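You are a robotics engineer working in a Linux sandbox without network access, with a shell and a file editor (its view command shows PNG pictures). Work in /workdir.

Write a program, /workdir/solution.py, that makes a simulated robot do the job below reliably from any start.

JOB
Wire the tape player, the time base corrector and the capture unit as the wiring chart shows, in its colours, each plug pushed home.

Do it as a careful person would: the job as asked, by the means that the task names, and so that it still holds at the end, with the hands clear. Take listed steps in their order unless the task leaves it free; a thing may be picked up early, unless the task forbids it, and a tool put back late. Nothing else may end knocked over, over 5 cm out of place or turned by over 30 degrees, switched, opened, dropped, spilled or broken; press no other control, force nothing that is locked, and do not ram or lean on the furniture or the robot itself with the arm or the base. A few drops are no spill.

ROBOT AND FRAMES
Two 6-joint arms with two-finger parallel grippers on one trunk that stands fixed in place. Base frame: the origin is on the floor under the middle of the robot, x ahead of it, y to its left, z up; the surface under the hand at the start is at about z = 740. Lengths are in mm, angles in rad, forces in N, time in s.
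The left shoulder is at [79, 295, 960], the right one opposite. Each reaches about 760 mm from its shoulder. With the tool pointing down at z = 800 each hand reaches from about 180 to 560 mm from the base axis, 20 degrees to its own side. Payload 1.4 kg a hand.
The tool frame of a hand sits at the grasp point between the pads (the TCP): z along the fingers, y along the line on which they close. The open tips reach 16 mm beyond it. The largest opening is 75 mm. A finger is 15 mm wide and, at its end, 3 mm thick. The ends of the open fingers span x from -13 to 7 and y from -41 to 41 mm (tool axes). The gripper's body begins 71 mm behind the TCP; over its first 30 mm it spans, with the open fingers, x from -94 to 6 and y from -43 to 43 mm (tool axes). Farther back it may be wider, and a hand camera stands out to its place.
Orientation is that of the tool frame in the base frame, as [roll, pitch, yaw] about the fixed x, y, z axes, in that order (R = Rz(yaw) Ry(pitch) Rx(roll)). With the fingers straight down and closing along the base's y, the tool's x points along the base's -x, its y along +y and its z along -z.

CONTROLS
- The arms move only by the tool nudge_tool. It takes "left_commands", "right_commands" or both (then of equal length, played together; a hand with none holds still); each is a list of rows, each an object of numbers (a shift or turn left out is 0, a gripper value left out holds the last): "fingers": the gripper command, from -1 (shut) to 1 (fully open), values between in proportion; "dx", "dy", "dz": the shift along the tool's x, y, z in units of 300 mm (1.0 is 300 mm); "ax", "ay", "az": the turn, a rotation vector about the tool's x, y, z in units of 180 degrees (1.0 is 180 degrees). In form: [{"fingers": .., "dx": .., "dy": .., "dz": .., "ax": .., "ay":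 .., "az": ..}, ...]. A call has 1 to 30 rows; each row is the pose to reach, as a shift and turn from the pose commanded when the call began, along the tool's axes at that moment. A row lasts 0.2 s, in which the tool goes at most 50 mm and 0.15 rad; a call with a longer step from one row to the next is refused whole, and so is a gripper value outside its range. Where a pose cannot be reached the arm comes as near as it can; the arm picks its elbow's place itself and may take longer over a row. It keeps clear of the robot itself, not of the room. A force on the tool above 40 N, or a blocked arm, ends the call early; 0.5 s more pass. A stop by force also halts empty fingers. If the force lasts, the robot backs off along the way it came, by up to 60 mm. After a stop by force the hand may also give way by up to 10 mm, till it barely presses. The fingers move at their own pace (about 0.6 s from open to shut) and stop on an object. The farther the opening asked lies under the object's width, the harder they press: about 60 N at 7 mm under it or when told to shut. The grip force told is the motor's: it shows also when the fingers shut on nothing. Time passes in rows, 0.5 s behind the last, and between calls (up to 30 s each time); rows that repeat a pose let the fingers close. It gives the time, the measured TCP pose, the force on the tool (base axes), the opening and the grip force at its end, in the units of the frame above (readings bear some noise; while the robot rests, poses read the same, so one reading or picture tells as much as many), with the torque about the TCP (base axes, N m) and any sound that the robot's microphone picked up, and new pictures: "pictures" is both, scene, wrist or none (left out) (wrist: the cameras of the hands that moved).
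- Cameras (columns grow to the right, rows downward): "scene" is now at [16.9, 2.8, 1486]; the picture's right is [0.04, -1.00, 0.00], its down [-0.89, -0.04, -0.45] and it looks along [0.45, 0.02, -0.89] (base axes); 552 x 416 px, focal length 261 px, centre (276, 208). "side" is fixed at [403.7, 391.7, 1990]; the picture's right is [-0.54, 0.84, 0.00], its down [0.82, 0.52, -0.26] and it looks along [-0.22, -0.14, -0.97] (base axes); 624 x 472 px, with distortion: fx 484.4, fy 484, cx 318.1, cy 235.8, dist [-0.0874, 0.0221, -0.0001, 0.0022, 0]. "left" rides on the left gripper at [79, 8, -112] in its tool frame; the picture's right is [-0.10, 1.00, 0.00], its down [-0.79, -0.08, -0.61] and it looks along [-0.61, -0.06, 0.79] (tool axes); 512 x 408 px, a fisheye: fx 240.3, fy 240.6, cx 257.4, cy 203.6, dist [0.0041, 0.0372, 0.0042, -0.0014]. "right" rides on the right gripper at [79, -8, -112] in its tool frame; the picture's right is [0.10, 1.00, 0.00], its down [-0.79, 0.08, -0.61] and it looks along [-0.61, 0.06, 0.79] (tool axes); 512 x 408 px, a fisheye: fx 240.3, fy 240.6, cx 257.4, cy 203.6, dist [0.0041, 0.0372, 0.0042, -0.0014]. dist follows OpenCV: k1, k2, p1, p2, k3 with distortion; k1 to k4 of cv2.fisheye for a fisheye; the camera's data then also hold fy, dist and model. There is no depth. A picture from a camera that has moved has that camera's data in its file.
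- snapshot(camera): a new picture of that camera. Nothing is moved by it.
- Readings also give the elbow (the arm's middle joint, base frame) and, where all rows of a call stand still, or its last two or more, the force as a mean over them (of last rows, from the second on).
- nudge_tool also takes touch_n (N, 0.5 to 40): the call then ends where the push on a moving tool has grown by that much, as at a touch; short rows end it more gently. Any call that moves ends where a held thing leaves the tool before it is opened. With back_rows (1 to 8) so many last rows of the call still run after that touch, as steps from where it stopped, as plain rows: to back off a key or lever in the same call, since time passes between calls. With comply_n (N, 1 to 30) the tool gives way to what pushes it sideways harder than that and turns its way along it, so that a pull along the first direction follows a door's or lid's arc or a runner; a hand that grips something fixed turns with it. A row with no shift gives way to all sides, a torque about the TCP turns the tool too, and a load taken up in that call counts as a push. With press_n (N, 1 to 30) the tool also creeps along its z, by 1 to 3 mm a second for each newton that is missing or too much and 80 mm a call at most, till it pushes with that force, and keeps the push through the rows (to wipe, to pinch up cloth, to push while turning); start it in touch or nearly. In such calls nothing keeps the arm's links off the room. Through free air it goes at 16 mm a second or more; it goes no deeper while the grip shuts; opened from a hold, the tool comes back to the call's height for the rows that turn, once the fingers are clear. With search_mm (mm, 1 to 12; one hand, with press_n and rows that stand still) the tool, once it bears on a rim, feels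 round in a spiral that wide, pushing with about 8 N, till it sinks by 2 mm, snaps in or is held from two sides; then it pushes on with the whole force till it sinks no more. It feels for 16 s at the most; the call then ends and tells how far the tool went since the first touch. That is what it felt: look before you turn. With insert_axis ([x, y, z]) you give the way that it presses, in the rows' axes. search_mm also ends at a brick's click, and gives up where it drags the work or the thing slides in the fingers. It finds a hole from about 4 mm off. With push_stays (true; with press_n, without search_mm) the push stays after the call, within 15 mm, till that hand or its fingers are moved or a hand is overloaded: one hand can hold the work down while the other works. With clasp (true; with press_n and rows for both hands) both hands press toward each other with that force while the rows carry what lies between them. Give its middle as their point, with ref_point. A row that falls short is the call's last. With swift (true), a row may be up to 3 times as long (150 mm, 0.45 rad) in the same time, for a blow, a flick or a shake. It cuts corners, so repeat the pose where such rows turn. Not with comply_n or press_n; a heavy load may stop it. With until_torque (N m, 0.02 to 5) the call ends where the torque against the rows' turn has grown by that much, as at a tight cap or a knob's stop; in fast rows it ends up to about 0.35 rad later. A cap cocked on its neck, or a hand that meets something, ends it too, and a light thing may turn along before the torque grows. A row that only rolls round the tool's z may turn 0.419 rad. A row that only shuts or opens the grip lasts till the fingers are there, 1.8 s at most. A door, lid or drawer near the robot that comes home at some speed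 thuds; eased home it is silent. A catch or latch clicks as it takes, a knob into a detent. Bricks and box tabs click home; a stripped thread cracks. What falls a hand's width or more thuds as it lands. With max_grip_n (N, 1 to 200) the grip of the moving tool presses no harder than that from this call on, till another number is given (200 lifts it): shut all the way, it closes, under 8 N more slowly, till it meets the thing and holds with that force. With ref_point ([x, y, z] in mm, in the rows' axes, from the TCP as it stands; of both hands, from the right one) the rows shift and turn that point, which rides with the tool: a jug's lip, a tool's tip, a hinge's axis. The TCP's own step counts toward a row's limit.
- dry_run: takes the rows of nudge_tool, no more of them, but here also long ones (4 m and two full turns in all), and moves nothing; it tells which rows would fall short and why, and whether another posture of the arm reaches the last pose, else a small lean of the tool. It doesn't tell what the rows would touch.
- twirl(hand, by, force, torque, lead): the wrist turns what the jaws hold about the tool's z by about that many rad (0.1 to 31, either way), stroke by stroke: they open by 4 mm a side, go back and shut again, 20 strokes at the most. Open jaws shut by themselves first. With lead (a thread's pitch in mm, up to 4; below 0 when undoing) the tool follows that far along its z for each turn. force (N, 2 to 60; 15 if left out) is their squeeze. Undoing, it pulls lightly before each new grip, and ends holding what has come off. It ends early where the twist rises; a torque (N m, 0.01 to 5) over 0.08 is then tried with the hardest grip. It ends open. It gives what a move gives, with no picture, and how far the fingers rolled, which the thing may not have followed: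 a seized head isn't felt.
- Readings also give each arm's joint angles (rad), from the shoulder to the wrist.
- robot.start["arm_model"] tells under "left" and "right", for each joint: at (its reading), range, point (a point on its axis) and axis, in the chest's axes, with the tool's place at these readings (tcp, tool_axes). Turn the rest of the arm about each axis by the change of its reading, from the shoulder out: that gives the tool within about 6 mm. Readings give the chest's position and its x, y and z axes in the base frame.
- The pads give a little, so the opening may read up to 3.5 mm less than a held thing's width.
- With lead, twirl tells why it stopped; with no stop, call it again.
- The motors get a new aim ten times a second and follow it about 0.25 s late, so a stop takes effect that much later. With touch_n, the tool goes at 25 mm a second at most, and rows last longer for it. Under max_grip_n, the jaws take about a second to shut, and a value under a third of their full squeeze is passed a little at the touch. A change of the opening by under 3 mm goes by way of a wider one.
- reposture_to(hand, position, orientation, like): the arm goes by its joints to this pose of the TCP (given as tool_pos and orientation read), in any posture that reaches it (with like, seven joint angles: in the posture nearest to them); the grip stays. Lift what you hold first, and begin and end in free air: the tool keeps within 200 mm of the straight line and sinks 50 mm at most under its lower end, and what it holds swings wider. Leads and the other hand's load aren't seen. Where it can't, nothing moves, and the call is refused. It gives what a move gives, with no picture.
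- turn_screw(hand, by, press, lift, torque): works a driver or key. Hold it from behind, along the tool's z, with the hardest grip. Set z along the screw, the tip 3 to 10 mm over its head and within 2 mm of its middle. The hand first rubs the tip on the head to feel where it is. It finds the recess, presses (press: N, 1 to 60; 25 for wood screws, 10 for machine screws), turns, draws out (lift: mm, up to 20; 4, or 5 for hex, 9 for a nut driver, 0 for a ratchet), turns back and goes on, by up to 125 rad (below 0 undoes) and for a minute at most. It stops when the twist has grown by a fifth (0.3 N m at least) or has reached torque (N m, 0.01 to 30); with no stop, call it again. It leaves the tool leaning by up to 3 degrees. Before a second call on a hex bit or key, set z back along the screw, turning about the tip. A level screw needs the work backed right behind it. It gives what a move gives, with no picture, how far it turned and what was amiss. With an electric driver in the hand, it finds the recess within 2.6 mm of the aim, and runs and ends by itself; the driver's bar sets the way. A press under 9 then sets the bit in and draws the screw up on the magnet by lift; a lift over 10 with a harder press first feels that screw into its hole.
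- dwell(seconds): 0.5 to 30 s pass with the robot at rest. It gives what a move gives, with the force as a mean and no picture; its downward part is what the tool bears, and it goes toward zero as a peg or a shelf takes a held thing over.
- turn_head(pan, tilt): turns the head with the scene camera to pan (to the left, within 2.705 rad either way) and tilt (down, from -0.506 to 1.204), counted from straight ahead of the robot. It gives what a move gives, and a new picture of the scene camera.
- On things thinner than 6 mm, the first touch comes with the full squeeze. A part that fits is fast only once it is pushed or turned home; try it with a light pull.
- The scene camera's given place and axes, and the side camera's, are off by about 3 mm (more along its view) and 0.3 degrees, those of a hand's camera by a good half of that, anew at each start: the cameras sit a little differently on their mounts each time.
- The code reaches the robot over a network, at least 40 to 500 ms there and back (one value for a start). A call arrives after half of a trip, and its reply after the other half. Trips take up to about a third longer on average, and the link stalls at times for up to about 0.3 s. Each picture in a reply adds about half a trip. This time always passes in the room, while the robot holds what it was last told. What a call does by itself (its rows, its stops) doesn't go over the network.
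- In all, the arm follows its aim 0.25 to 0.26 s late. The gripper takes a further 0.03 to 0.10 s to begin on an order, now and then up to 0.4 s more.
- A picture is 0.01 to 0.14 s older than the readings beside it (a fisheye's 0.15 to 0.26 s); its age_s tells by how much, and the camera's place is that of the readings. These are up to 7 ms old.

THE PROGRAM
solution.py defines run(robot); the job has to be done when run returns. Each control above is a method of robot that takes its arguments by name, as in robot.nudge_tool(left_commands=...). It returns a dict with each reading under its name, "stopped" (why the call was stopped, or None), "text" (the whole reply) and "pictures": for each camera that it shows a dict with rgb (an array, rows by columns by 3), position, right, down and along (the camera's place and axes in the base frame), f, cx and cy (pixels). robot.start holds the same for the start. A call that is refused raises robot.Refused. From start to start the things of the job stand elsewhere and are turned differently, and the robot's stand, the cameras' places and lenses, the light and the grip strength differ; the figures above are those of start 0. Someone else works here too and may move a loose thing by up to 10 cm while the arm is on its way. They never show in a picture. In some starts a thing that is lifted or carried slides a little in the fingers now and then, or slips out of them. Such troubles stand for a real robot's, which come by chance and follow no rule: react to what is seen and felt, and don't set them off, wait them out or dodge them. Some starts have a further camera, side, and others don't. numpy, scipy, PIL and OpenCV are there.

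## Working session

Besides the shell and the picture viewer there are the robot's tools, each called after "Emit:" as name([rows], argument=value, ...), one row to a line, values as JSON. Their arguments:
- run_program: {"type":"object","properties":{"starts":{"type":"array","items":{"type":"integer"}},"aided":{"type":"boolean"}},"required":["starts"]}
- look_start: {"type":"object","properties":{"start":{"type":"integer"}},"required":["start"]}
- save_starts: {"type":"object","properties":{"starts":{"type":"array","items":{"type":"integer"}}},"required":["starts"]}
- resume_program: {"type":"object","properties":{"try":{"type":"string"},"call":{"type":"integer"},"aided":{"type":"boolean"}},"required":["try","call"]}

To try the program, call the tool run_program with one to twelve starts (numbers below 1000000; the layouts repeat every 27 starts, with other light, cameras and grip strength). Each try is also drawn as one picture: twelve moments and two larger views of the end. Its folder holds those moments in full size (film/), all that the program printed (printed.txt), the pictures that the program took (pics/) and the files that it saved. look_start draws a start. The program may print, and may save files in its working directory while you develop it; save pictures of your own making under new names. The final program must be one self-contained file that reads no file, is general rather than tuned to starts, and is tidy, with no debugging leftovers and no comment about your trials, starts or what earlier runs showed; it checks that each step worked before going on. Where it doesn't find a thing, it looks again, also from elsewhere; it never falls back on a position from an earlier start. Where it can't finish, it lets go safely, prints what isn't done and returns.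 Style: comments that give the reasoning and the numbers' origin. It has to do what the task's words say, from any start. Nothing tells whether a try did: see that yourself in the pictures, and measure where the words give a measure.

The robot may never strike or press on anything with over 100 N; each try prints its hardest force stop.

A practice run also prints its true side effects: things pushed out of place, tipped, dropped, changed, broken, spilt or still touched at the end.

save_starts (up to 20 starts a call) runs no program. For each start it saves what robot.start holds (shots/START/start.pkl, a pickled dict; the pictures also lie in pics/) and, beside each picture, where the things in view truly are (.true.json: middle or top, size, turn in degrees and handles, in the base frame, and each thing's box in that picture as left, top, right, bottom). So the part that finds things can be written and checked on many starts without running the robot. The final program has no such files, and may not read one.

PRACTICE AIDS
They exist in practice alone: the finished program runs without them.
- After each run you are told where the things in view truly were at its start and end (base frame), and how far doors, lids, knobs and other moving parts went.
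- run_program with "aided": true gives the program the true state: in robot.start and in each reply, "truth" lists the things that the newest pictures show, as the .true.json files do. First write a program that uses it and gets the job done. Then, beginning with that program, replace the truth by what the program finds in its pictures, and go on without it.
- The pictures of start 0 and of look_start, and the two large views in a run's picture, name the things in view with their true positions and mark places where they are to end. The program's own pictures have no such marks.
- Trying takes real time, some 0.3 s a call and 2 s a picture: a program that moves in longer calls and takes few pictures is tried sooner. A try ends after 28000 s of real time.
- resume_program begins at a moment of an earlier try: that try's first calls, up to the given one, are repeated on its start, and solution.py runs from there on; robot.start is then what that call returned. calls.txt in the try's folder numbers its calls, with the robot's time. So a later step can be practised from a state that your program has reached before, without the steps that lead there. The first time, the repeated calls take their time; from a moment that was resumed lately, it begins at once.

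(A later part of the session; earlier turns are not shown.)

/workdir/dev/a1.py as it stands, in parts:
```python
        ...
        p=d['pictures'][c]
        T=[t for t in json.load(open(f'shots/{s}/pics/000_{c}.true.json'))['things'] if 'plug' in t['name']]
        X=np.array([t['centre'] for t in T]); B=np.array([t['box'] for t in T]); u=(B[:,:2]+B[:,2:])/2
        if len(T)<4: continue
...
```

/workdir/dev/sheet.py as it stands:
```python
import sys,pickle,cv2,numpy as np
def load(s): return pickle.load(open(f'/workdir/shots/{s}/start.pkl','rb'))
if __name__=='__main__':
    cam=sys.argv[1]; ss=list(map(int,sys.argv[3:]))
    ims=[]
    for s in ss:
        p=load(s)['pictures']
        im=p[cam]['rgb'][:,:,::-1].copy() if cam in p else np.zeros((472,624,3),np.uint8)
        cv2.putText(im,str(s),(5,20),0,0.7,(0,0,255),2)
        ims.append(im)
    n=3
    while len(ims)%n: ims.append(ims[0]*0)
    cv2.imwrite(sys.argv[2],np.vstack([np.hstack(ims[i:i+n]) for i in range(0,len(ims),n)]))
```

View /workdir/dev/v/a.png

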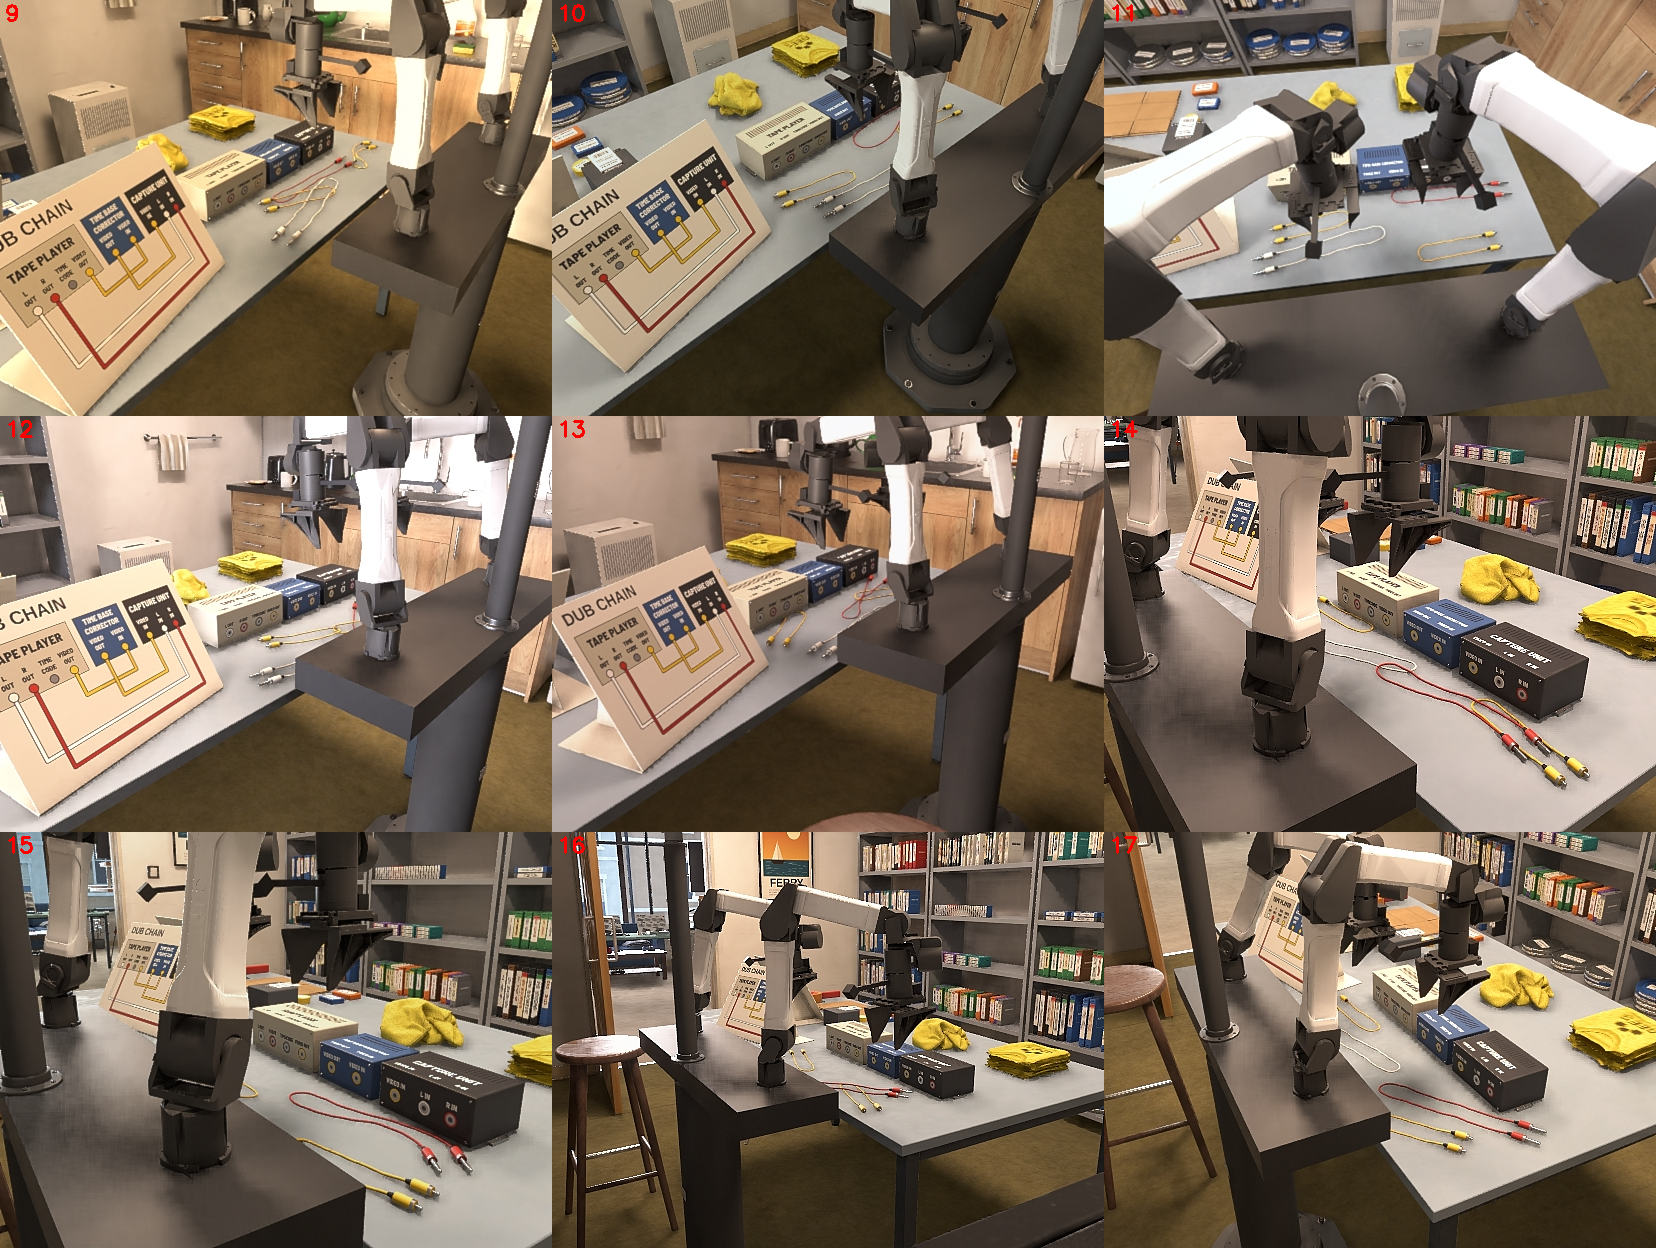

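View /workdir/dev/v/b.png

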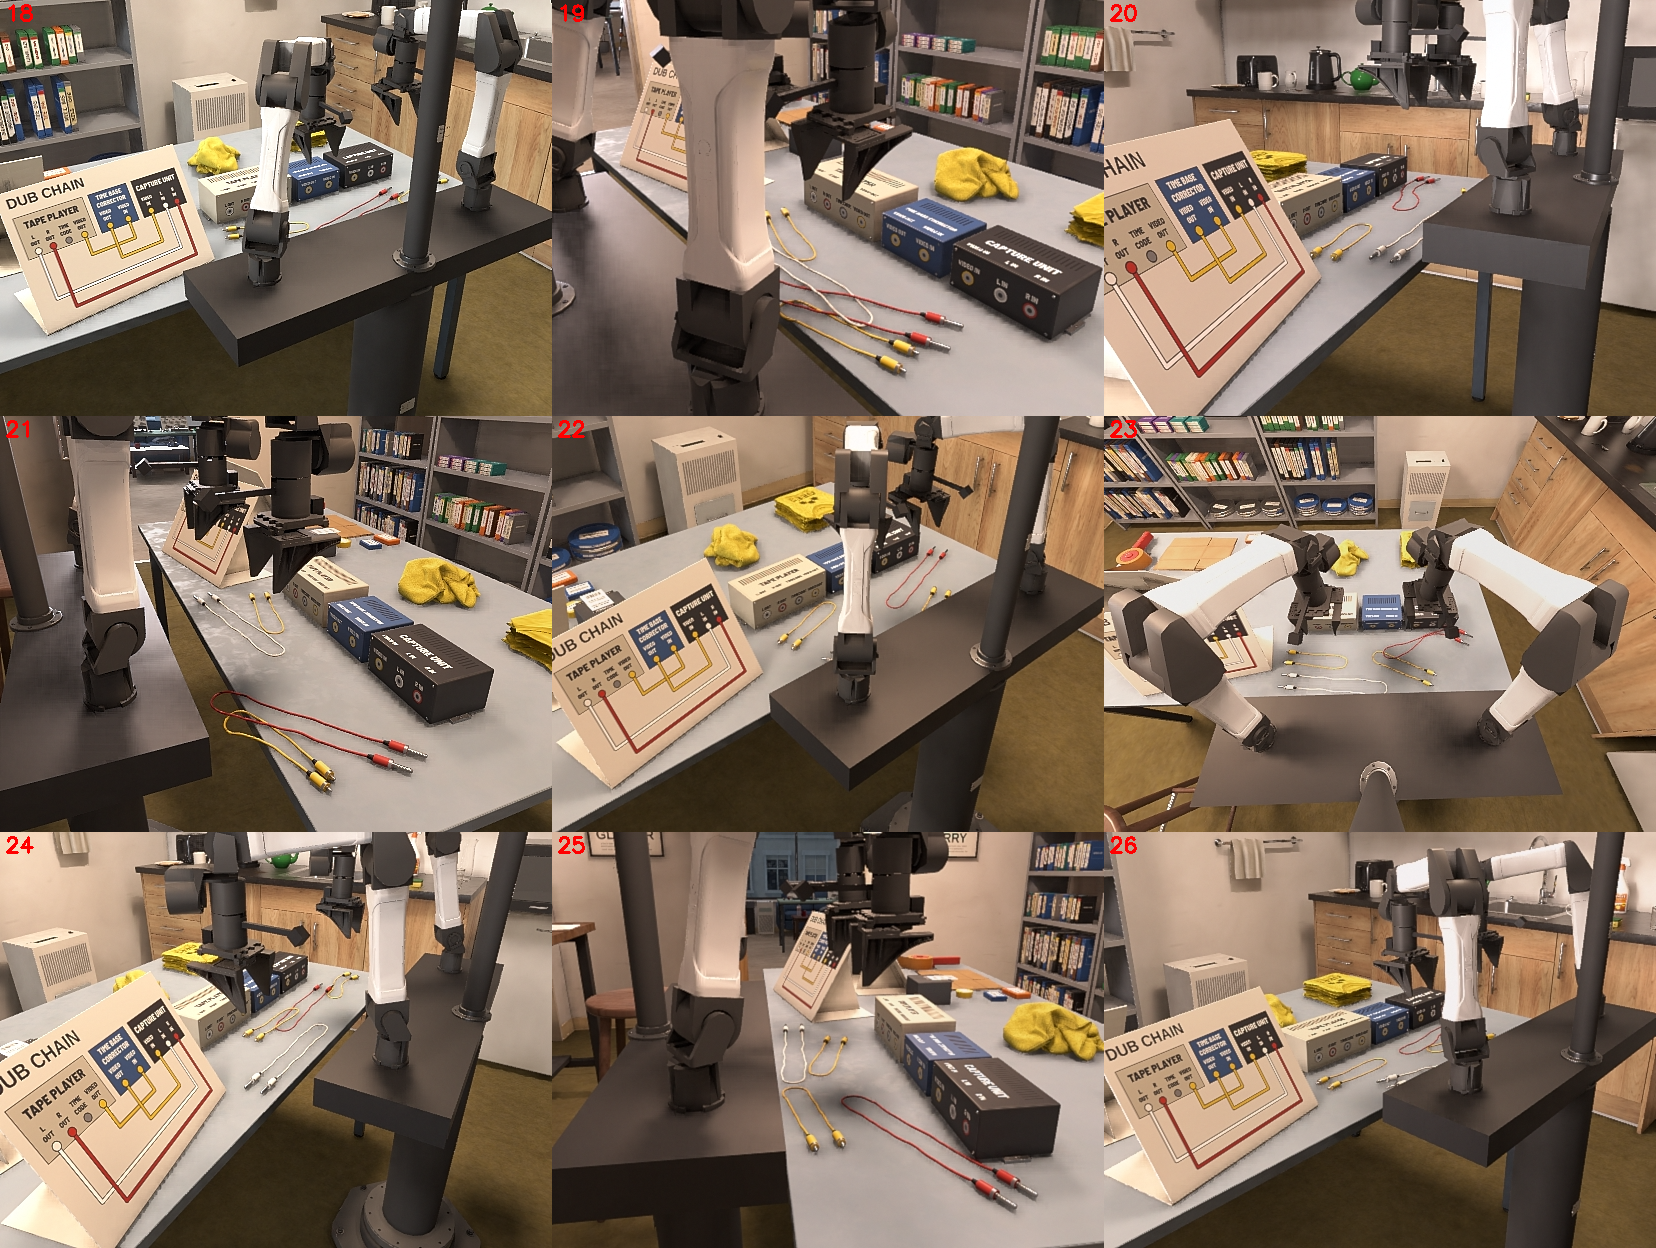

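```bash
cd /workdir; sed -i "s/if 'plug' in t\['name'\]\]/if 'plug' in t['name'] and 'box' in t]/; s/        X=np.array(\[t\['centre'\]/        if len(T)<4: continue\n        X=np.array([t['centre']/" dev/a1.py; python3 dev/a1.py; grep -h -o '{"name": "wiring[^}]*}' shots/1/pics/*.json | head -1
```

```text
0 left 8 5.6 [0.7 2.1 2.3] [-3.6  0.3  7.1] 0.25
0 right 8 12.8 [ 3.4 -0.2 -5. ] [-10.6   9.    2.3] 0.26
1 left 7 6.6 [ 2.7 -0.9  1.7] [-8.3  1.5 12.3] 0.48
1 right 8 2.0 [-0.6  1.1  0.4] [ 2.6 -1.1  3.1] 0.25
2 left 8 5.0 [ 0.9 -1.8  1.3] [-1.7 -4.  -4.9] 0.34
2 right 8 2.4 [-0.5 -0.5  0.2] [ 2.2 -4.1 -3.5] 0.23
3 left 8 10.3 [-2.7 -2.1  4.2] [ -9.8 -15.4  -4.1] 0.25
3 right 8 6.1 [-1.9 -1.1  1.4] [-3.4 -0.9 -0.1] 0.19
4 left 8 5.4 [-0.5 -0.8  2. ] [-6.5  2.3 11.4] 0.61
4 right 8 2.6 [ 0.1 -0.6  1.4] [-2.1 -2.4 -0.9] 0.2
5 left 8 8.6 [0.9 4.6 2.2] [10.4  4.2  5.3] 0.3
5 right 8 9.2 [-2.3  3.7  0.2] [11.7 -2.6  4.3] 0.22
6 left 6 3.0 [ 0.2 -0.1 -1.8] [-0.1 -2.1  2.1] 0.33
6 right 7 4.8 [-0.5  0.7 -4. ] [-1.3 27.7  1.9] 0.35
7 left 8 2.0 [ 0.2 -0.6  1.3] [-2.2 -4.9 -1.2] 0.25
7 right 8 6.8 [ 2.9 -0.1 -2.2] [ 1.2 -5.8 -2.4] 0.23
8 left 8 8.1 [ 2.7 -1.   1.8] [ 2.9 -4.2 -2.2] 0.21
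8 right 8 4.5 [ 1.7 -0.6  0.2] [-1.  -2.1 -1.1] 0.16
9 left 8 4.8 [-2.  -0.7  1.5] [-7.5  1.1  1.5] 0.24
9 right 8 4.6 [2.  0.9 0.2] [ 2.  -0.3 -2.5] 0.37
10 left 8 4.4 [-0.8  2.9  0.4] [ 2.5  3.6 10.4] 0.22
10 right 8 7.5 [-0.5  0.5  4. ] [-2.4 -2.5  0.9] 0.18
11 left 8 3.9 [ 1.7 -2.2  0.3] [-5.8 -8.7 -2. ] 0.23
11 right 8 11.5 [0.9 0.1 5.4] [ 3.6 -4.6  3.3] 0.14
{"name": "wiring chart", "centre": [434.0, 634.0, 873.0], "size": [420.0, 193.0, 265.0], "yaw": -78.0, "tilt": 0, "foot_top_z": [740.0, 1005.0], "box": [224, 103, 513, 343]}
```

```bash
cd /workdir; cat > dev/base0.py <<'E'
import numpy as np, cv2, pickle, time
from scipy.spatial.transform import Rotation as Rot

def rot(v): return cv2.Rodrigues(np.asarray(v,float))[0]
def rotvec(R): return Rot.from_matrix(R).as_rotvec()
def tool_axes(yaw, tilt):
    c,s=np.cos(tilt),np.sin(tilt)
    return rot([0,0,yaw])@np.array([[-c,0,s],[0,1,0],[-s,0,-c]])
J=[0,1,3,4,5,6]
class Kin:
    def __init__(s,start,side):
        m=start['arm_model'][side]
        C=np.array(start['chest axes']).T; o=np.array(start['chest position'])
        s.at=np.array(m['at'])[J]; s.lim=np.array(m['range'])[J]
        s.pt=np.array(m['point'])[J]@C.T+o; s.ax=np.array(m['axis'])[J]@C.T
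        s.ax/=np.linalg.norm(s.ax,axis=1)[:,None]
        s.p0=C@np.array(m['tcp'])+o; s.R0=Rot.from_matrix(C@np.array(m['tool_axes']).T).as_matrix()
    def fk(s,q,jac=False):
        R=np.eye(3); t=np.zeros(3); A=np.zeros((6,3)); P=np.zeros((6,3))
        for i in range(6):
            A[i]=R@s.ax[i]; P[i]=R@s.pt[i]+t
            Ri=rot(s.ax[i]*(q[i]-s.at[i]))
            t=t+R@(s.pt[i]-Ri@s.pt[i]); R=R@Ri
        p=R@s.p0+t; R=R@s.R0
        if jac: return p,R,np.vstack([np.cross(A,p-P).T,A.T]),P
        return p,R
    def ik(s,p,R,q):
        q=np.array(q,float)
        for _ in range(60):
            pp,RR,Jm,_=s.fk(q,True)
            e=np.r_[(p-pp)/200,rotvec(R@RR.T)]
            if np.abs(e).max()<1e-4: return q,0.
            Jm[:3]/=200
            d=np.linalg.solve(Jm.T@Jm+1e-3*np.eye(6),Jm.T@e)
            d*=min(1,0.4/np.abs(d).max())
            q=np.clip(q+d,s.lim[:,0],s.lim[:,1])
        return q,np.abs(e).max()*200
class Bot:
    def __init__(s,robot):
        s.r=robot; s.last=robot.start; s.log=[dict(robot.start)]
        s.kin={h:Kin(robot.start,h) for h in('left','right')}
        s.cmd={h:s.pose(h) for h in s.kin}
    def pose(s,h): return np.array(s.last[h+'_tool_pos']),Rot.from_euler('xyz',s.last[h+'_orientation']).as_matrix()
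    def q(s,h): return np.array(s.last[h+'_joint angles'])[J]
    def rec(s,r,**k):
        if 'left_tool_pos' in r: s.last=r
        d=dict(r); d.update(k); s.log.append(d); return r
    def go(s,h,p,R,fingers=None,step=30,hold=1,**kw):
        p0,R0=s.cmd[h]; p=np.array(p,float)
        d=R0.T@(p-p0); w=rotvec(R0.T@R)
        n=int(max(1,np.ceil(max(np.linalg.norm(d)/step,np.linalg.norm(w)/0.12))))
        rows=[]
        for i in list(range(1,n+1))+[n]*hold:
            a=d*i/n/300; b=w*i/n/np.pi
            row=dict(dx=a[0],dy=a[1],dz=a[2],ax=b[0],ay=b[1],az=b[2])
            if fingers is not None: row['fingers']=fingers
            rows.append({k:float(v) for k,v in row.items()})
        r=s.r.nudge_tool(**{h+'_commands':rows},**kw)
        s.cmd[h]=(p,R); s.rec(r,hand=h,cmd=(p,R))
        pp,RR=s.pose(h)
        print(len(s.log)-1,h,'t',r['time_s'],'cmd',p.round(1),'err',(pp-p).round(1),np.degrees(rotvec(RR@R.T)).round(1),'F',r[h+'_contact_force'],'w',r[h+'_gripper_width'],r['stopped'])
        return r
    def save(s):
        pickle.dump(s.log,open('log.pkl','wb'))
E
cat dev/base0.py > solution.py; cat >> solution.py <<'E'
def run(robot):
    b=Bot(robot); D=np.radians
    try:
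        b.go('right',[300,-300,950],tool_axes(0,D(10)),pictures='wrist')
        r=b.go('left',[300,150,930],tool_axes(0,D(10)),pictures='wrist'); print(r['text'])
        b.go('left',[330,150,850],tool_axes(0,D(20)),pictures='wrist')
        b.go('left',[370,170,800],tool_axes(0,D(25)),pictures='both')
        b.go('left',[370,170,800],tool_axes(0,D(25)),fingers=-0.6,hold=3,pictures='wrist')
        b.go('left',[370,170,800],tool_axes(0,D(25)),fingers=-1,hold=3,pictures='wrist')
        b.go('left',[370,50,800],tool_axes(0,D(25)),fingers=1,pictures='wrist')
        b.go('left',[330,0,850],tool_axes(0,D(20)),pictures='wrist')
        b.go('left',[300,300,900],tool_axes(D(90),D(0)),pictures='wrist')
        b.go('left',[260,340,800],tool_axes(D(90),D(20)),pictures='both')
        b.go('left',[300,300,900],tool_axes(D(0),D(-20)),pictures='wrist')
        b.go('right',[330,-130,850],tool_axes(0,D(20)),pictures='wrist')
        b.go('right',[380,-130,800],tool_axes(0,D(25)),pictures='wrist')
        b.go('right',[380,-30,800],tool_axes(0,D(25)),pictures='wrist')
        b.go('right',[330,-200,900],tool_axes(D(-60),D(0)),pictures='wrist')
        b.go('right',[320,-345,800],tool_axes(D(-90),D(20)),pictures='wrist')
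        b.go('right',[320,-345,800],tool_axes(D(-90),D(0)),pictures='wrist')
        b.go('right',[300,-300,950],tool_axes(0,D(-20)),pictures='wrist')
        r=robot.snapshot(camera='right'); print(r['text'], r.keys())
    finally: b.save()
E
```

```text
(no output)
```

Emit:
run_program(starts=[0], aided=true)

```text
start 0: the program ran to its end; ended at 46 s after 19 calls; force stops 0; side effects: none; picture: runs/004_start0/film.png
truly, at the start (base frame, mm): white lead middle [275.0, 184.0, 744.0]; white plug middle [213.0, 368.0, 747.0], turned 13.0 degrees; white plug middle [255.0, 374.0, 747.0], turned 14.0 degrees; red lead middle [344.0, 38.0, 743.0]; red plug middle [286.0, -145.0, 747.0], turned -12.0 degrees; red plug middle [327.0, -155.0, 747.0], turned 162.0 degrees; yellow lead middle [315.0, 137.0, 743.0]; yellow plug middle [303.0, 267.0, 747.0], turned -2.0 degrees; yellow plug middle [340.0, 249.0, 747.0], turned -166.0 degrees; yellow lead middle [296.0, -243.0, 743.0]; yellow plug middle [312.0, -365.0, 747.0], turned 28.0 degrees; yellow plug middle [352.0, -353.0, 747.0], turned -171.0 degrees
truly, at the end (base frame, mm): white lead middle [275.0, 184.0, 744.0]; white plug middle [213.0, 368.0, 747.0], turned 13.0 degrees; white plug middle [255.0, 374.0, 747.0], turned 14.0 degrees; red lead middle [344.0, 38.0, 743.0]; red plug middle [286.0, -145.0, 747.0], turned -12.0 degrees; red plug middle [327.0, -155.0, 747.0], turned 162.0 degrees; yellow lead middle [315.0, 137.0, 743.0]; yellow plug middle [303.0, 267.0, 747.0], turned -2.0 degrees; yellow plug middle [340.0, 249.0, 747.0], turned -166.0 degrees; yellow lead middle [296.0, -243.0, 743.0]; yellow plug middle [312.0, -365.0, 747.0], turned 28.0 degrees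; yellow plug middle [352.0, -353.0, 747.0], turned -171.0 degrees; wiring chart middle [330.0, 689.0, 873.0], turned -77.0 degrees
ion: [3.135, 0.136, 3.123]
left_contact_force: [2.0, -0.8, 0.6]
left_torque: [-0.01, 0.05, -0.03]
left_gripper_width: 74.9
left_grip_force: 0.0
left_joint angles: [0.527, 0.091, 0.0, 1.925, 1.009, 1.642, 0.503]
left_elbow: [98.4, 277.9, 1222.1]
right_tool_pos: [300.7, -299.1, 951.6]
right_orientation: [-3.124, 0.152, 3.131]
right_contact_force: [1.0, 1.3, 0.7]
right_torque: [-0.07, 0.06, -0.05]
right_gripper_width: 75.0
right_grip_force: 0.1
right_joint angles: [0.014, -0.089, 0.0, 2.007, 1.07, 1.592, 0.023]
right_elbow: [55.3, -297.7, 1222.1]
left joints allow a turn about the tool's z of: [2.793, -1.571]
chest position: [0.0, -0.1, 960.1]
chest axes: [[1.0, 0.0, 0.0], [0.0, 1.0, 0.0], [0.0, 0.0, 1.0]]
head pan, tilt: [0.045, 1.101]
3 left t 6.5 cmd [330. 150. 850.] err [-2.6 -1.1  7.1] [-0.6  0.8  0.1] F [-0.3, 0.4, 0.7] w 74.9 None
4 left t 8.4 cmd [370. 170. 800.] err [ 1.3 -4.7  8.4] [-1.1  0.2  0.2] F [0.5, -0.1, 1.4] w 74.9 None
5 left t 10.8 cmd [370. 170. 800.] err [ 2.3 -4.7  8.1] [-1.2 -0.1  0.2] F [0.6, -0.2, 0.8] w 14.3 None
6 left t 12.7 cmd [370. 170. 800.] err [ 2.5 -4.8  8. ] [-1.2 -0.2  0.2] F [-0.2, 0.3, 1.0] w 0.0 None
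7 left t 14.8 cmd [370.  50. 800.] err [-0.2 -3.6  6.6] [-1.4 -0.7 -1.1] F [-2.6, 2.4, 0.7] w 74.7 None
8 left t 16.6 cmd [330.   0. 850.] err [ 2.9  0.  -1.2] [-0.4 -0.7 -0.5] F [-0.9, 1.1, -0.7] w 74.7 None
9 left t 20.7 cmd [300. 300. 900.] err [ 3.6  3.5 -5.2] [ 1.3  0.  -1.2] F [1.4, 0.1, -0.3] w 74.7 None
10 left t 22.7 cmd [260. 340. 800.] err [-0.7 -2.   6. ] [-1.4  0.4 -0.4] F [-0.9, 0.8, 1.3] w 74.7 None
11 left t 27.2 cmd [300. 300. 900.] err [1.  4.3 0.6] [ 1.2 -1.6  1.3] F [-2.5, 0.4, -0.7] w 74.7 None
12 right t 29.9 cmd [ 330. -130.  850.] err [-6.3 -0.8  1.6] [0.1 1.3 1. ] F [-0.7, -1.0, 1.1] w 75.0 None
13 right t 31.8 cmd [ 380. -130.  800.] err [-9.5  5.   2.7] [0.7 1.  0.1] F [-1.7, -0.2, -0.6] w 75.0 None
14 right t 33.8 cmd [380. -30. 800.] err [2.3 2.6 6.4] [ 1.3 -0.5  1. ] F [-1.5, -2.1, 0.0] w 75.0 None
15 right t 37.1 cmd [ 330. -200.  900.] err [ 2.9 -3.1 -4.5] [-1.1 -0.1  1.1] F [1.3, 0.0, -0.7] w 75.0 None
16 right t 39.5 cmd [ 320. -345.  800.] err [0.5 4.2 5.1] [ 1.2 -0.   1.2] F [0.8, -0.4, 1.9] w 75.0 None
17 right t 41.4 cmd [ 320. -345.  800.] err [ 0.2 -2.2 -0.4] [-1.5 -0.7 -0.7] F [-1.9, 0.7, -0.6] w 75.0 None
18 right t 45.5 cmd [ 300. -300.  950.] err [-0.5  0.2  0. ] [ 0.5 -1.1 -1.5] F [-2.4, -0.3, -0.1] w 75.0 None
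taken dict_keys(['stopped', 'text', 'taken', 'truth', 'pictures'])
```

```bash
cd /workdir; ls runs/004_start0 runs/004_start0/pics | head -40; head -5 runs/004_start0/calls.txt | cut -c1-300; cat > dev/u.py <<'E'
import pickle,cv2,numpy as np,glob,json,os
def log(run): return pickle.load(open(glob.glob(f'/workdir/runs/{run}*/log.pkl')[0],'rb'))
def sheet(ims,fn,n=3,labels=None,scale=1):
    out=[]
    for i,im in enumerate(ims):
        im=np.ascontiguousarray(im[:,:,::-1]).copy()
        if scale!=1: im=cv2.resize(im,None,fx=scale,fy=scale,interpolation=cv2.INTER_CUBIC if scale>1 else cv2.INTER_AREA)
        if labels: cv2.putText(im,str(labels[i]),(5,18),0,0.55,(0,0,255),2)
        out.append(im)
    H=max(i.shape[0] for i in out); W=max(i.shape[1] for i in out)
    out=[cv2.copyMakeBorder(i,0,H-i.shape[0],0,W-i.shape[1],0) for i in out]
    while len(out)%n: out.append(out[0]*0)
    cv2.imwrite('/workdir/dev/v/'+fn,np.vstack([np.hstack(out[i:i+n]) for i in range(0,len(out),n)]))
E
cd dev; python3 -c "
from u import *
L=log('004')
I=[2,3,4,5,6,7,9,10,11,12,13,14,16,17,18,1]
sheet([L[i]['pictures'][L[i]['hand']]['rgb'] for i in I],'a.png',4,I)
print(L[4].keys()); print(L[4]['truth'])
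"
```

```text
runs/004_start0:
calls.txt
film
film.png
log.pkl
pics
printed.txt
solution.py

runs/004_start0/pics:
000_left.json
000_left.png
000_right.json
000_right.png
000_scene.json
000_scene.png
000_side.json
000_side.png
001_right.json
001_right.png
002_left.json
002_left.png
003_left.json
003_left.png
005_left.json
005_left.png
005_scene.json
005_scene.png
006_left.json
006_left.png
007_left.json
007_left.png
008_left.json
008_left.png
010_left.json
010_left.png
011_left.json
011_left.png
013_left.json
013_left.png
1 2.5 s nudge_tool
2 4.6 s nudge_tool
3 6.5 s nudge_tool
4 8.4 s nudge_tool
5 10.8 s nudge_tool
dict_keys(['stopped', 'text', 'time_s', 'left_tool_pos', 'left_orientation', 'left_contact_force', 'left_torque', 'left_gripper_width', 'left_grip_force', 'left_joint angles', 'left_elbow', 'right_tool_pos', 'right_orientation', 'right_contact_force', 'right_torque', 'right_gripper_width', 'right_grip_force', 'right_joint angles', 'right_elbow', "left joints allow a turn about the tool's z of", 'chest position', 'chest axes', 'head pan, tilt', 'truth', 'pictures', 'hand', 'cmd'])
[{'name': 'white lead', 'centre': [275.0, 184.0, 744.0], 'corners': [[286.0, 38.0, 742.0], [317.0, 44.0, 746.0], [262.0, 343.0, 747.0], [220.0, 337.0, 747.0]], 'top_z': 747.0}, {'name': 'white plug', 'centre': [213.0, 368.0, 747.0], 'size': [14.0, 14.0, 68.0], 'yaw': 13.0, 'tilt': 90, 'foot_top_z': [739.0, 755.0]}, {'name': 'white plug', 'centre': [255.0, 374.0, 747.0], 'size': [14.0, 14.0, 68.0], 'yaw': 14.0, 'tilt': 90, 'foot_top_z': [739.0, 755.0]}, {'name': 'red lead', 'centre': [344.0, 38.0, 743.0], 'corners': [[332.0, -124.0, 747.0], [387.0, 175.0, 742.0], [358.0, 182.0, 742.0], [294.0, -114.0, 747.0]], 'top_z': 747.0}, {'name': 'red plug', 'centre': [286.0, -145.0, 747.0], 'size':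 [14.0, 14.0, 68.0], 'yaw': -12.0, 'tilt': 90, 'foot_top_z': [739.0, 755.0]}, {'name': 'red plug', 'centre': [327.0, -155.0, 747.0], 'size': [14.0, 14.0, 68.0], 'yaw': 162.0, 'tilt': 90, 'foot_top_z': [740.0, 754.0]}, {'name': 'yellow lead', 'centre': [315.0, 137.0, 743.0], 'corners': [[321.0, 55.0, 742.0], [342.0, 227.0, 747.0], [302.0, 245.0, 747.0], [288.0, 62.0, 742.0]], 'top_z': 747.0}, {'name': 'yellow plug', 'centre': [303.0, 267.0, 747.0], 'size': [14.0, 14.0, 48.0], 'yaw': -2.0, 'tilt': 90, 'foot_top_z': [740.0, 754.0]}, {'name': 'yellow plug', 'centre': [340.0, 249.0, 747.0], 'size': [14.0, 14.0, 48.0], 'yaw': -166.0, 'tilt': 89, 'foot_top_z': [739.0, 755.0]}, {'name': 'yellow lead', 'centre': [296.0, -243.0, 743.0], 'corners': [[306.0, -344.0, 747.0], [346.0, -332.0, 747.0], [286.0, -156.0, 742.0], [254.0, -165.0, 742.0]], 'top_z': 747.0}, {'name': 'yellow plug', 'centre': [312.0, -365.0, 747.0], 'size': [14.0, 14.0, 48.0], 'yaw': 28.0, 'tilt': 90, 'foot_top_z': [740.0, 754.0]}, {'name': 'yellow plug', 'centre': [352.0, -353.0, 747.0], 'size': [14.0, 14.0, 48.0], 'yaw': -171.0, 'tilt': 90, 'foot_top_z': [740.0, 754.0]}]
```

View /workdir/dev/v/a.png

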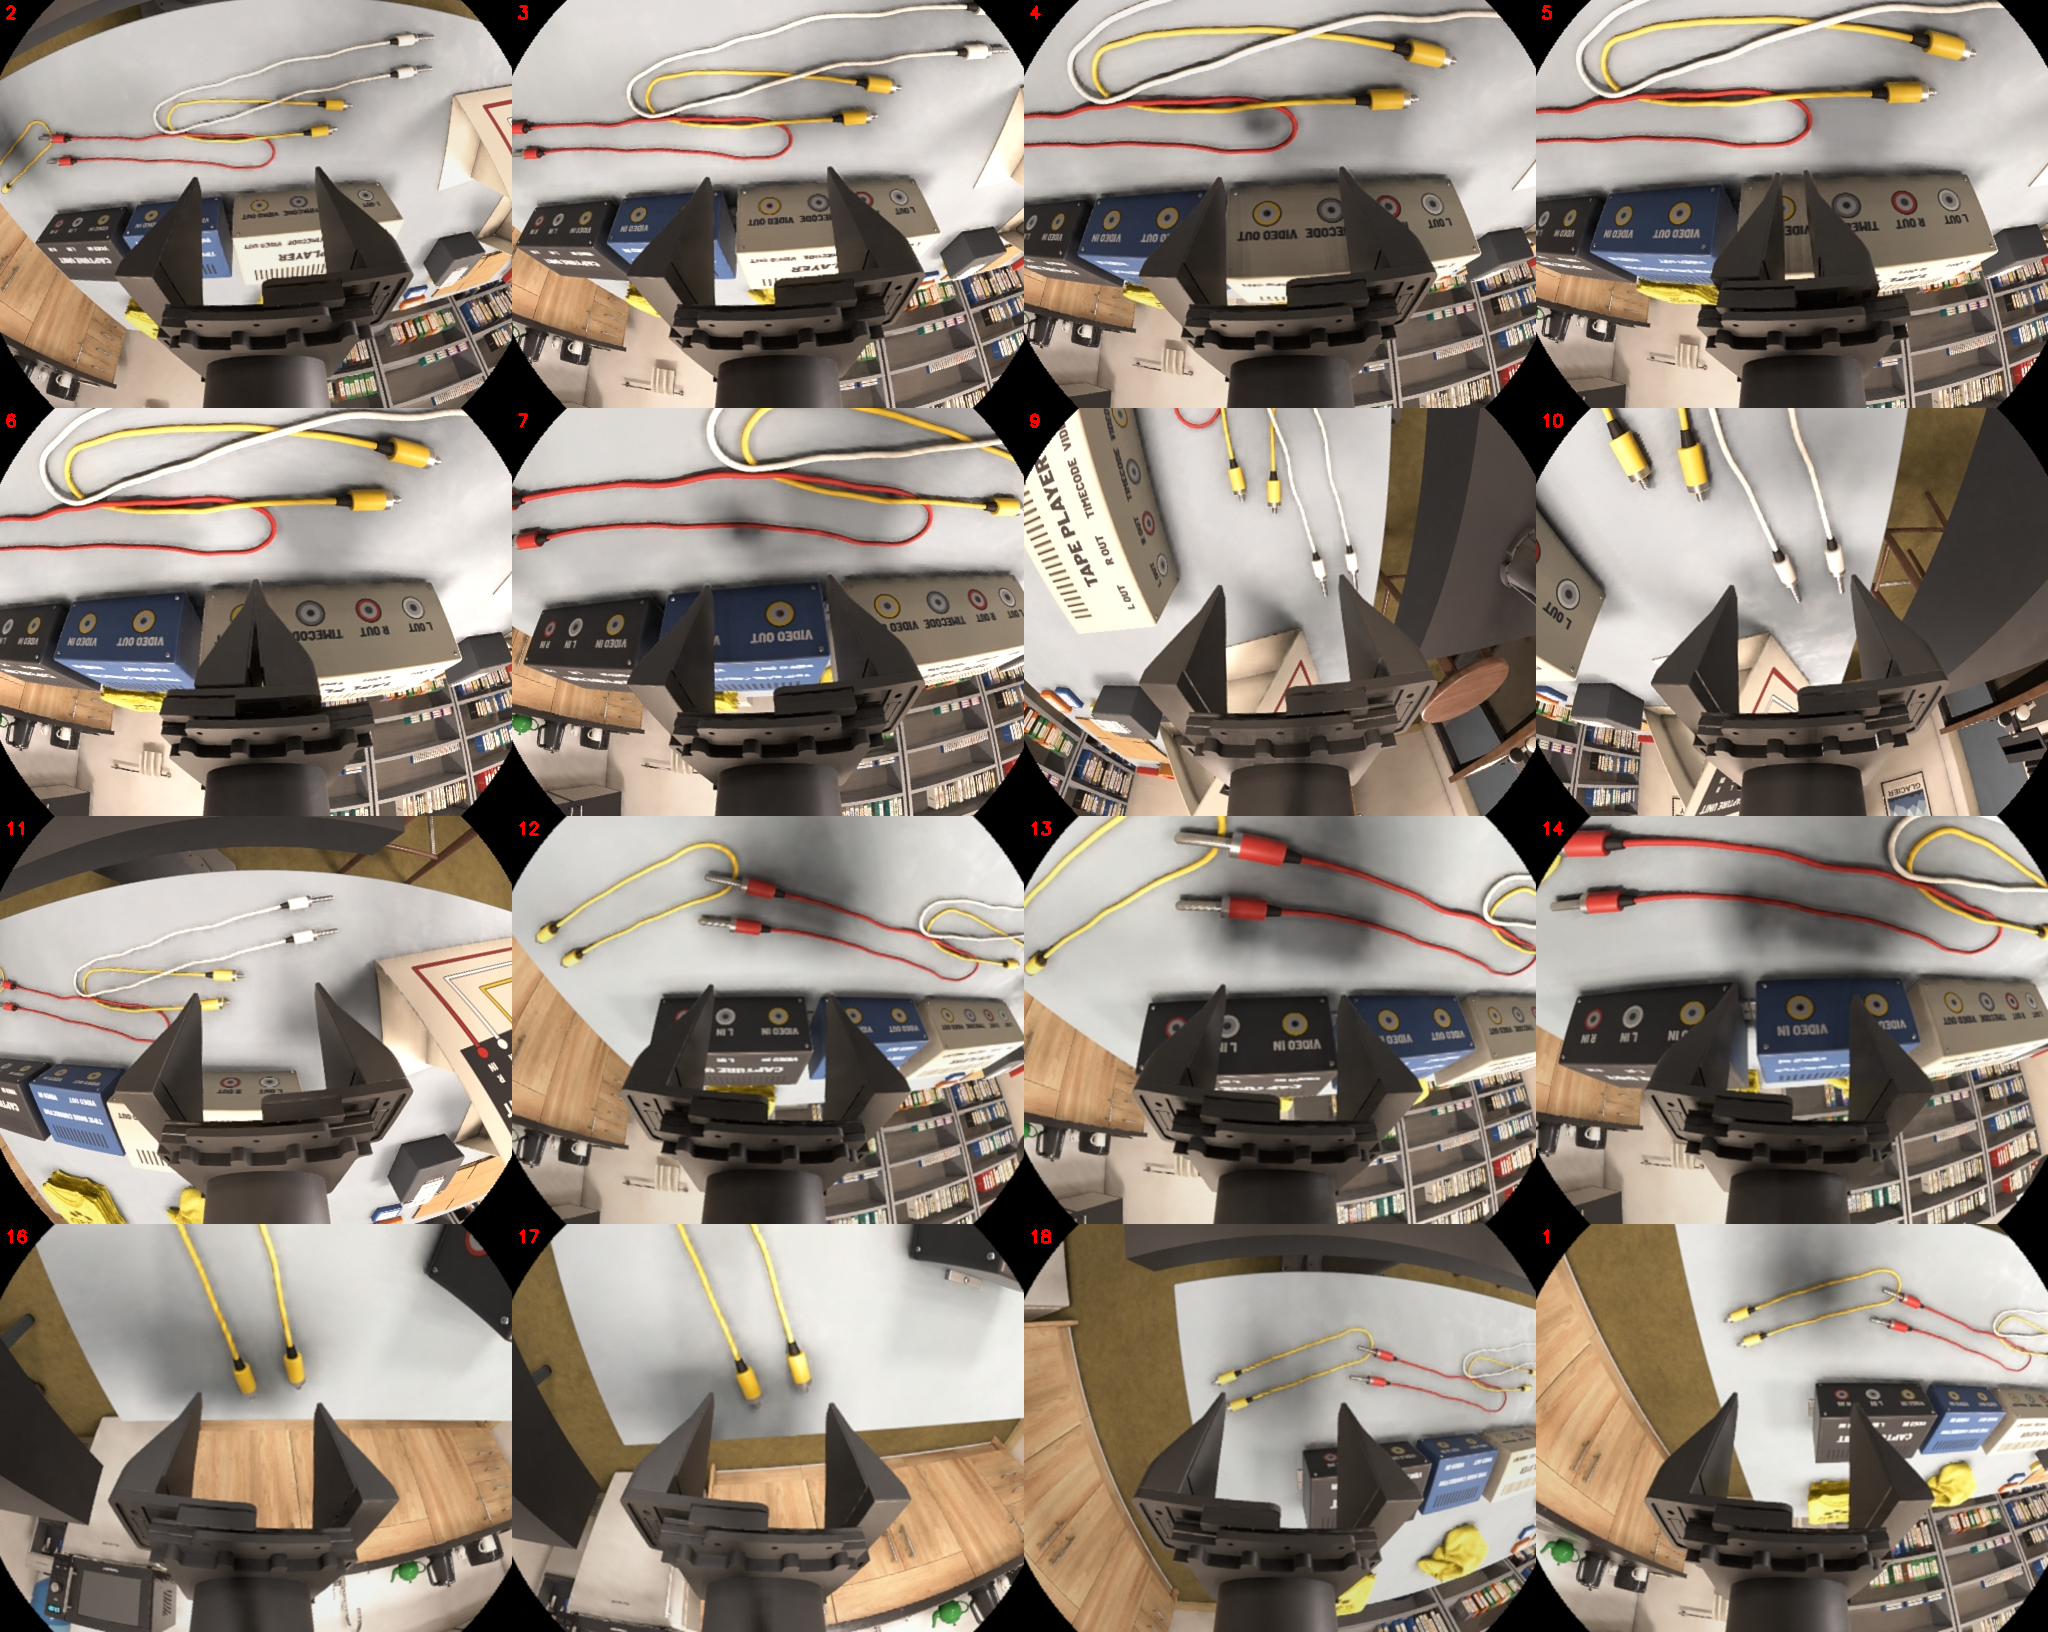

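View /workdir/runs/004_start0/film.png

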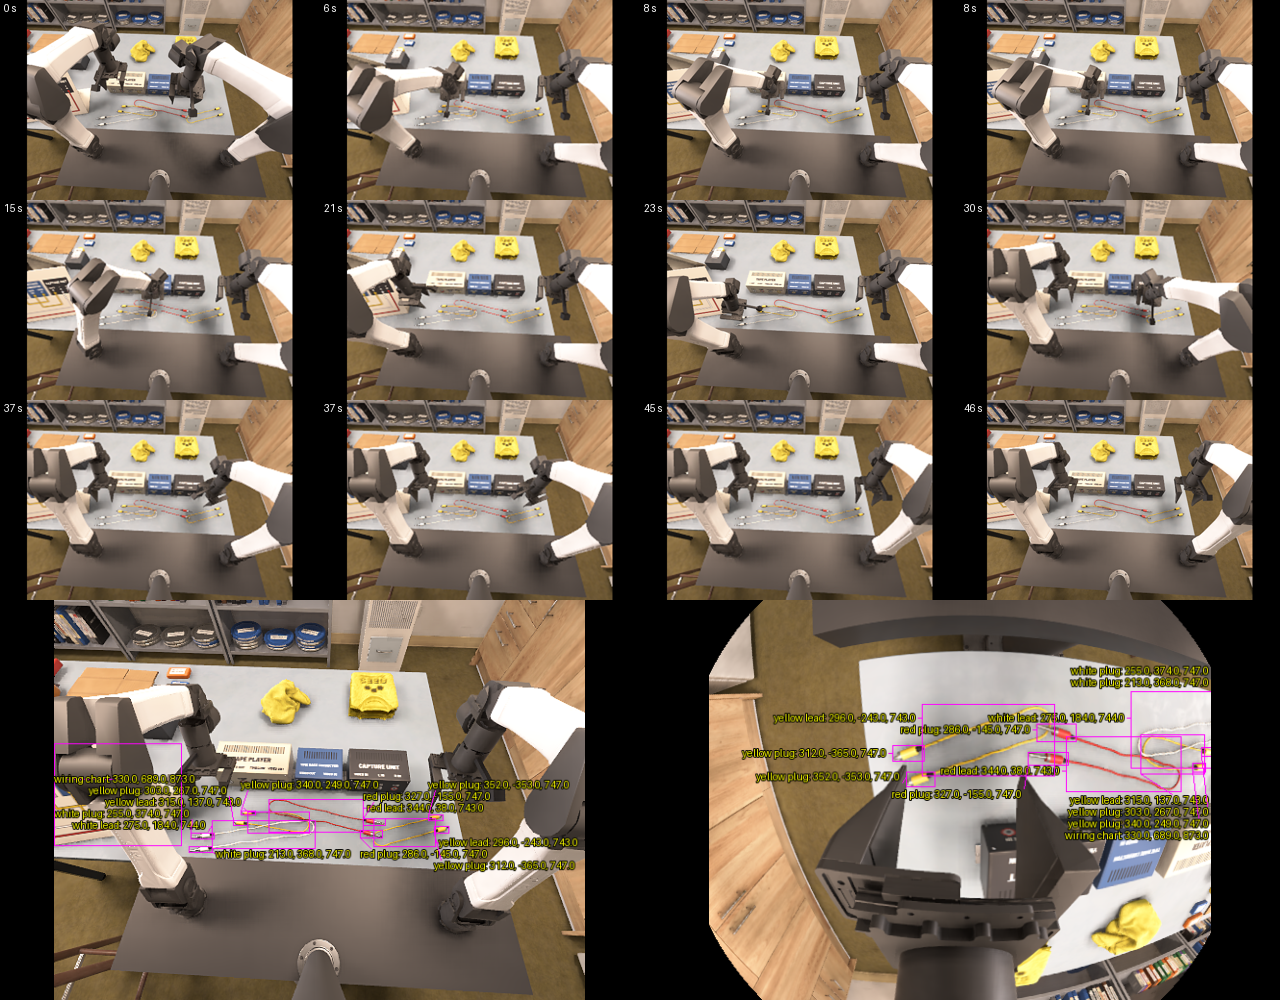

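```bash
cd /workdir/dev; python3 -c "
from u import *
from sheet import load
L=log('004')
g=lambda i:L[i]['pictures'][L[i]['hand']]['rgb']
ims=[g(5)[150:300,160:460],g(13)[0:150,100:400],g(4)[10:160,212:512],g(14)[130:280,10:310],load(15)['pictures']['scene']['rgb'][30:180,170:470],load(19)['pictures']['scene']['rgb'][80:230,150:450]]
sheet(ims,'a.png',2,None,3)
"
```

```text
(no output)
```

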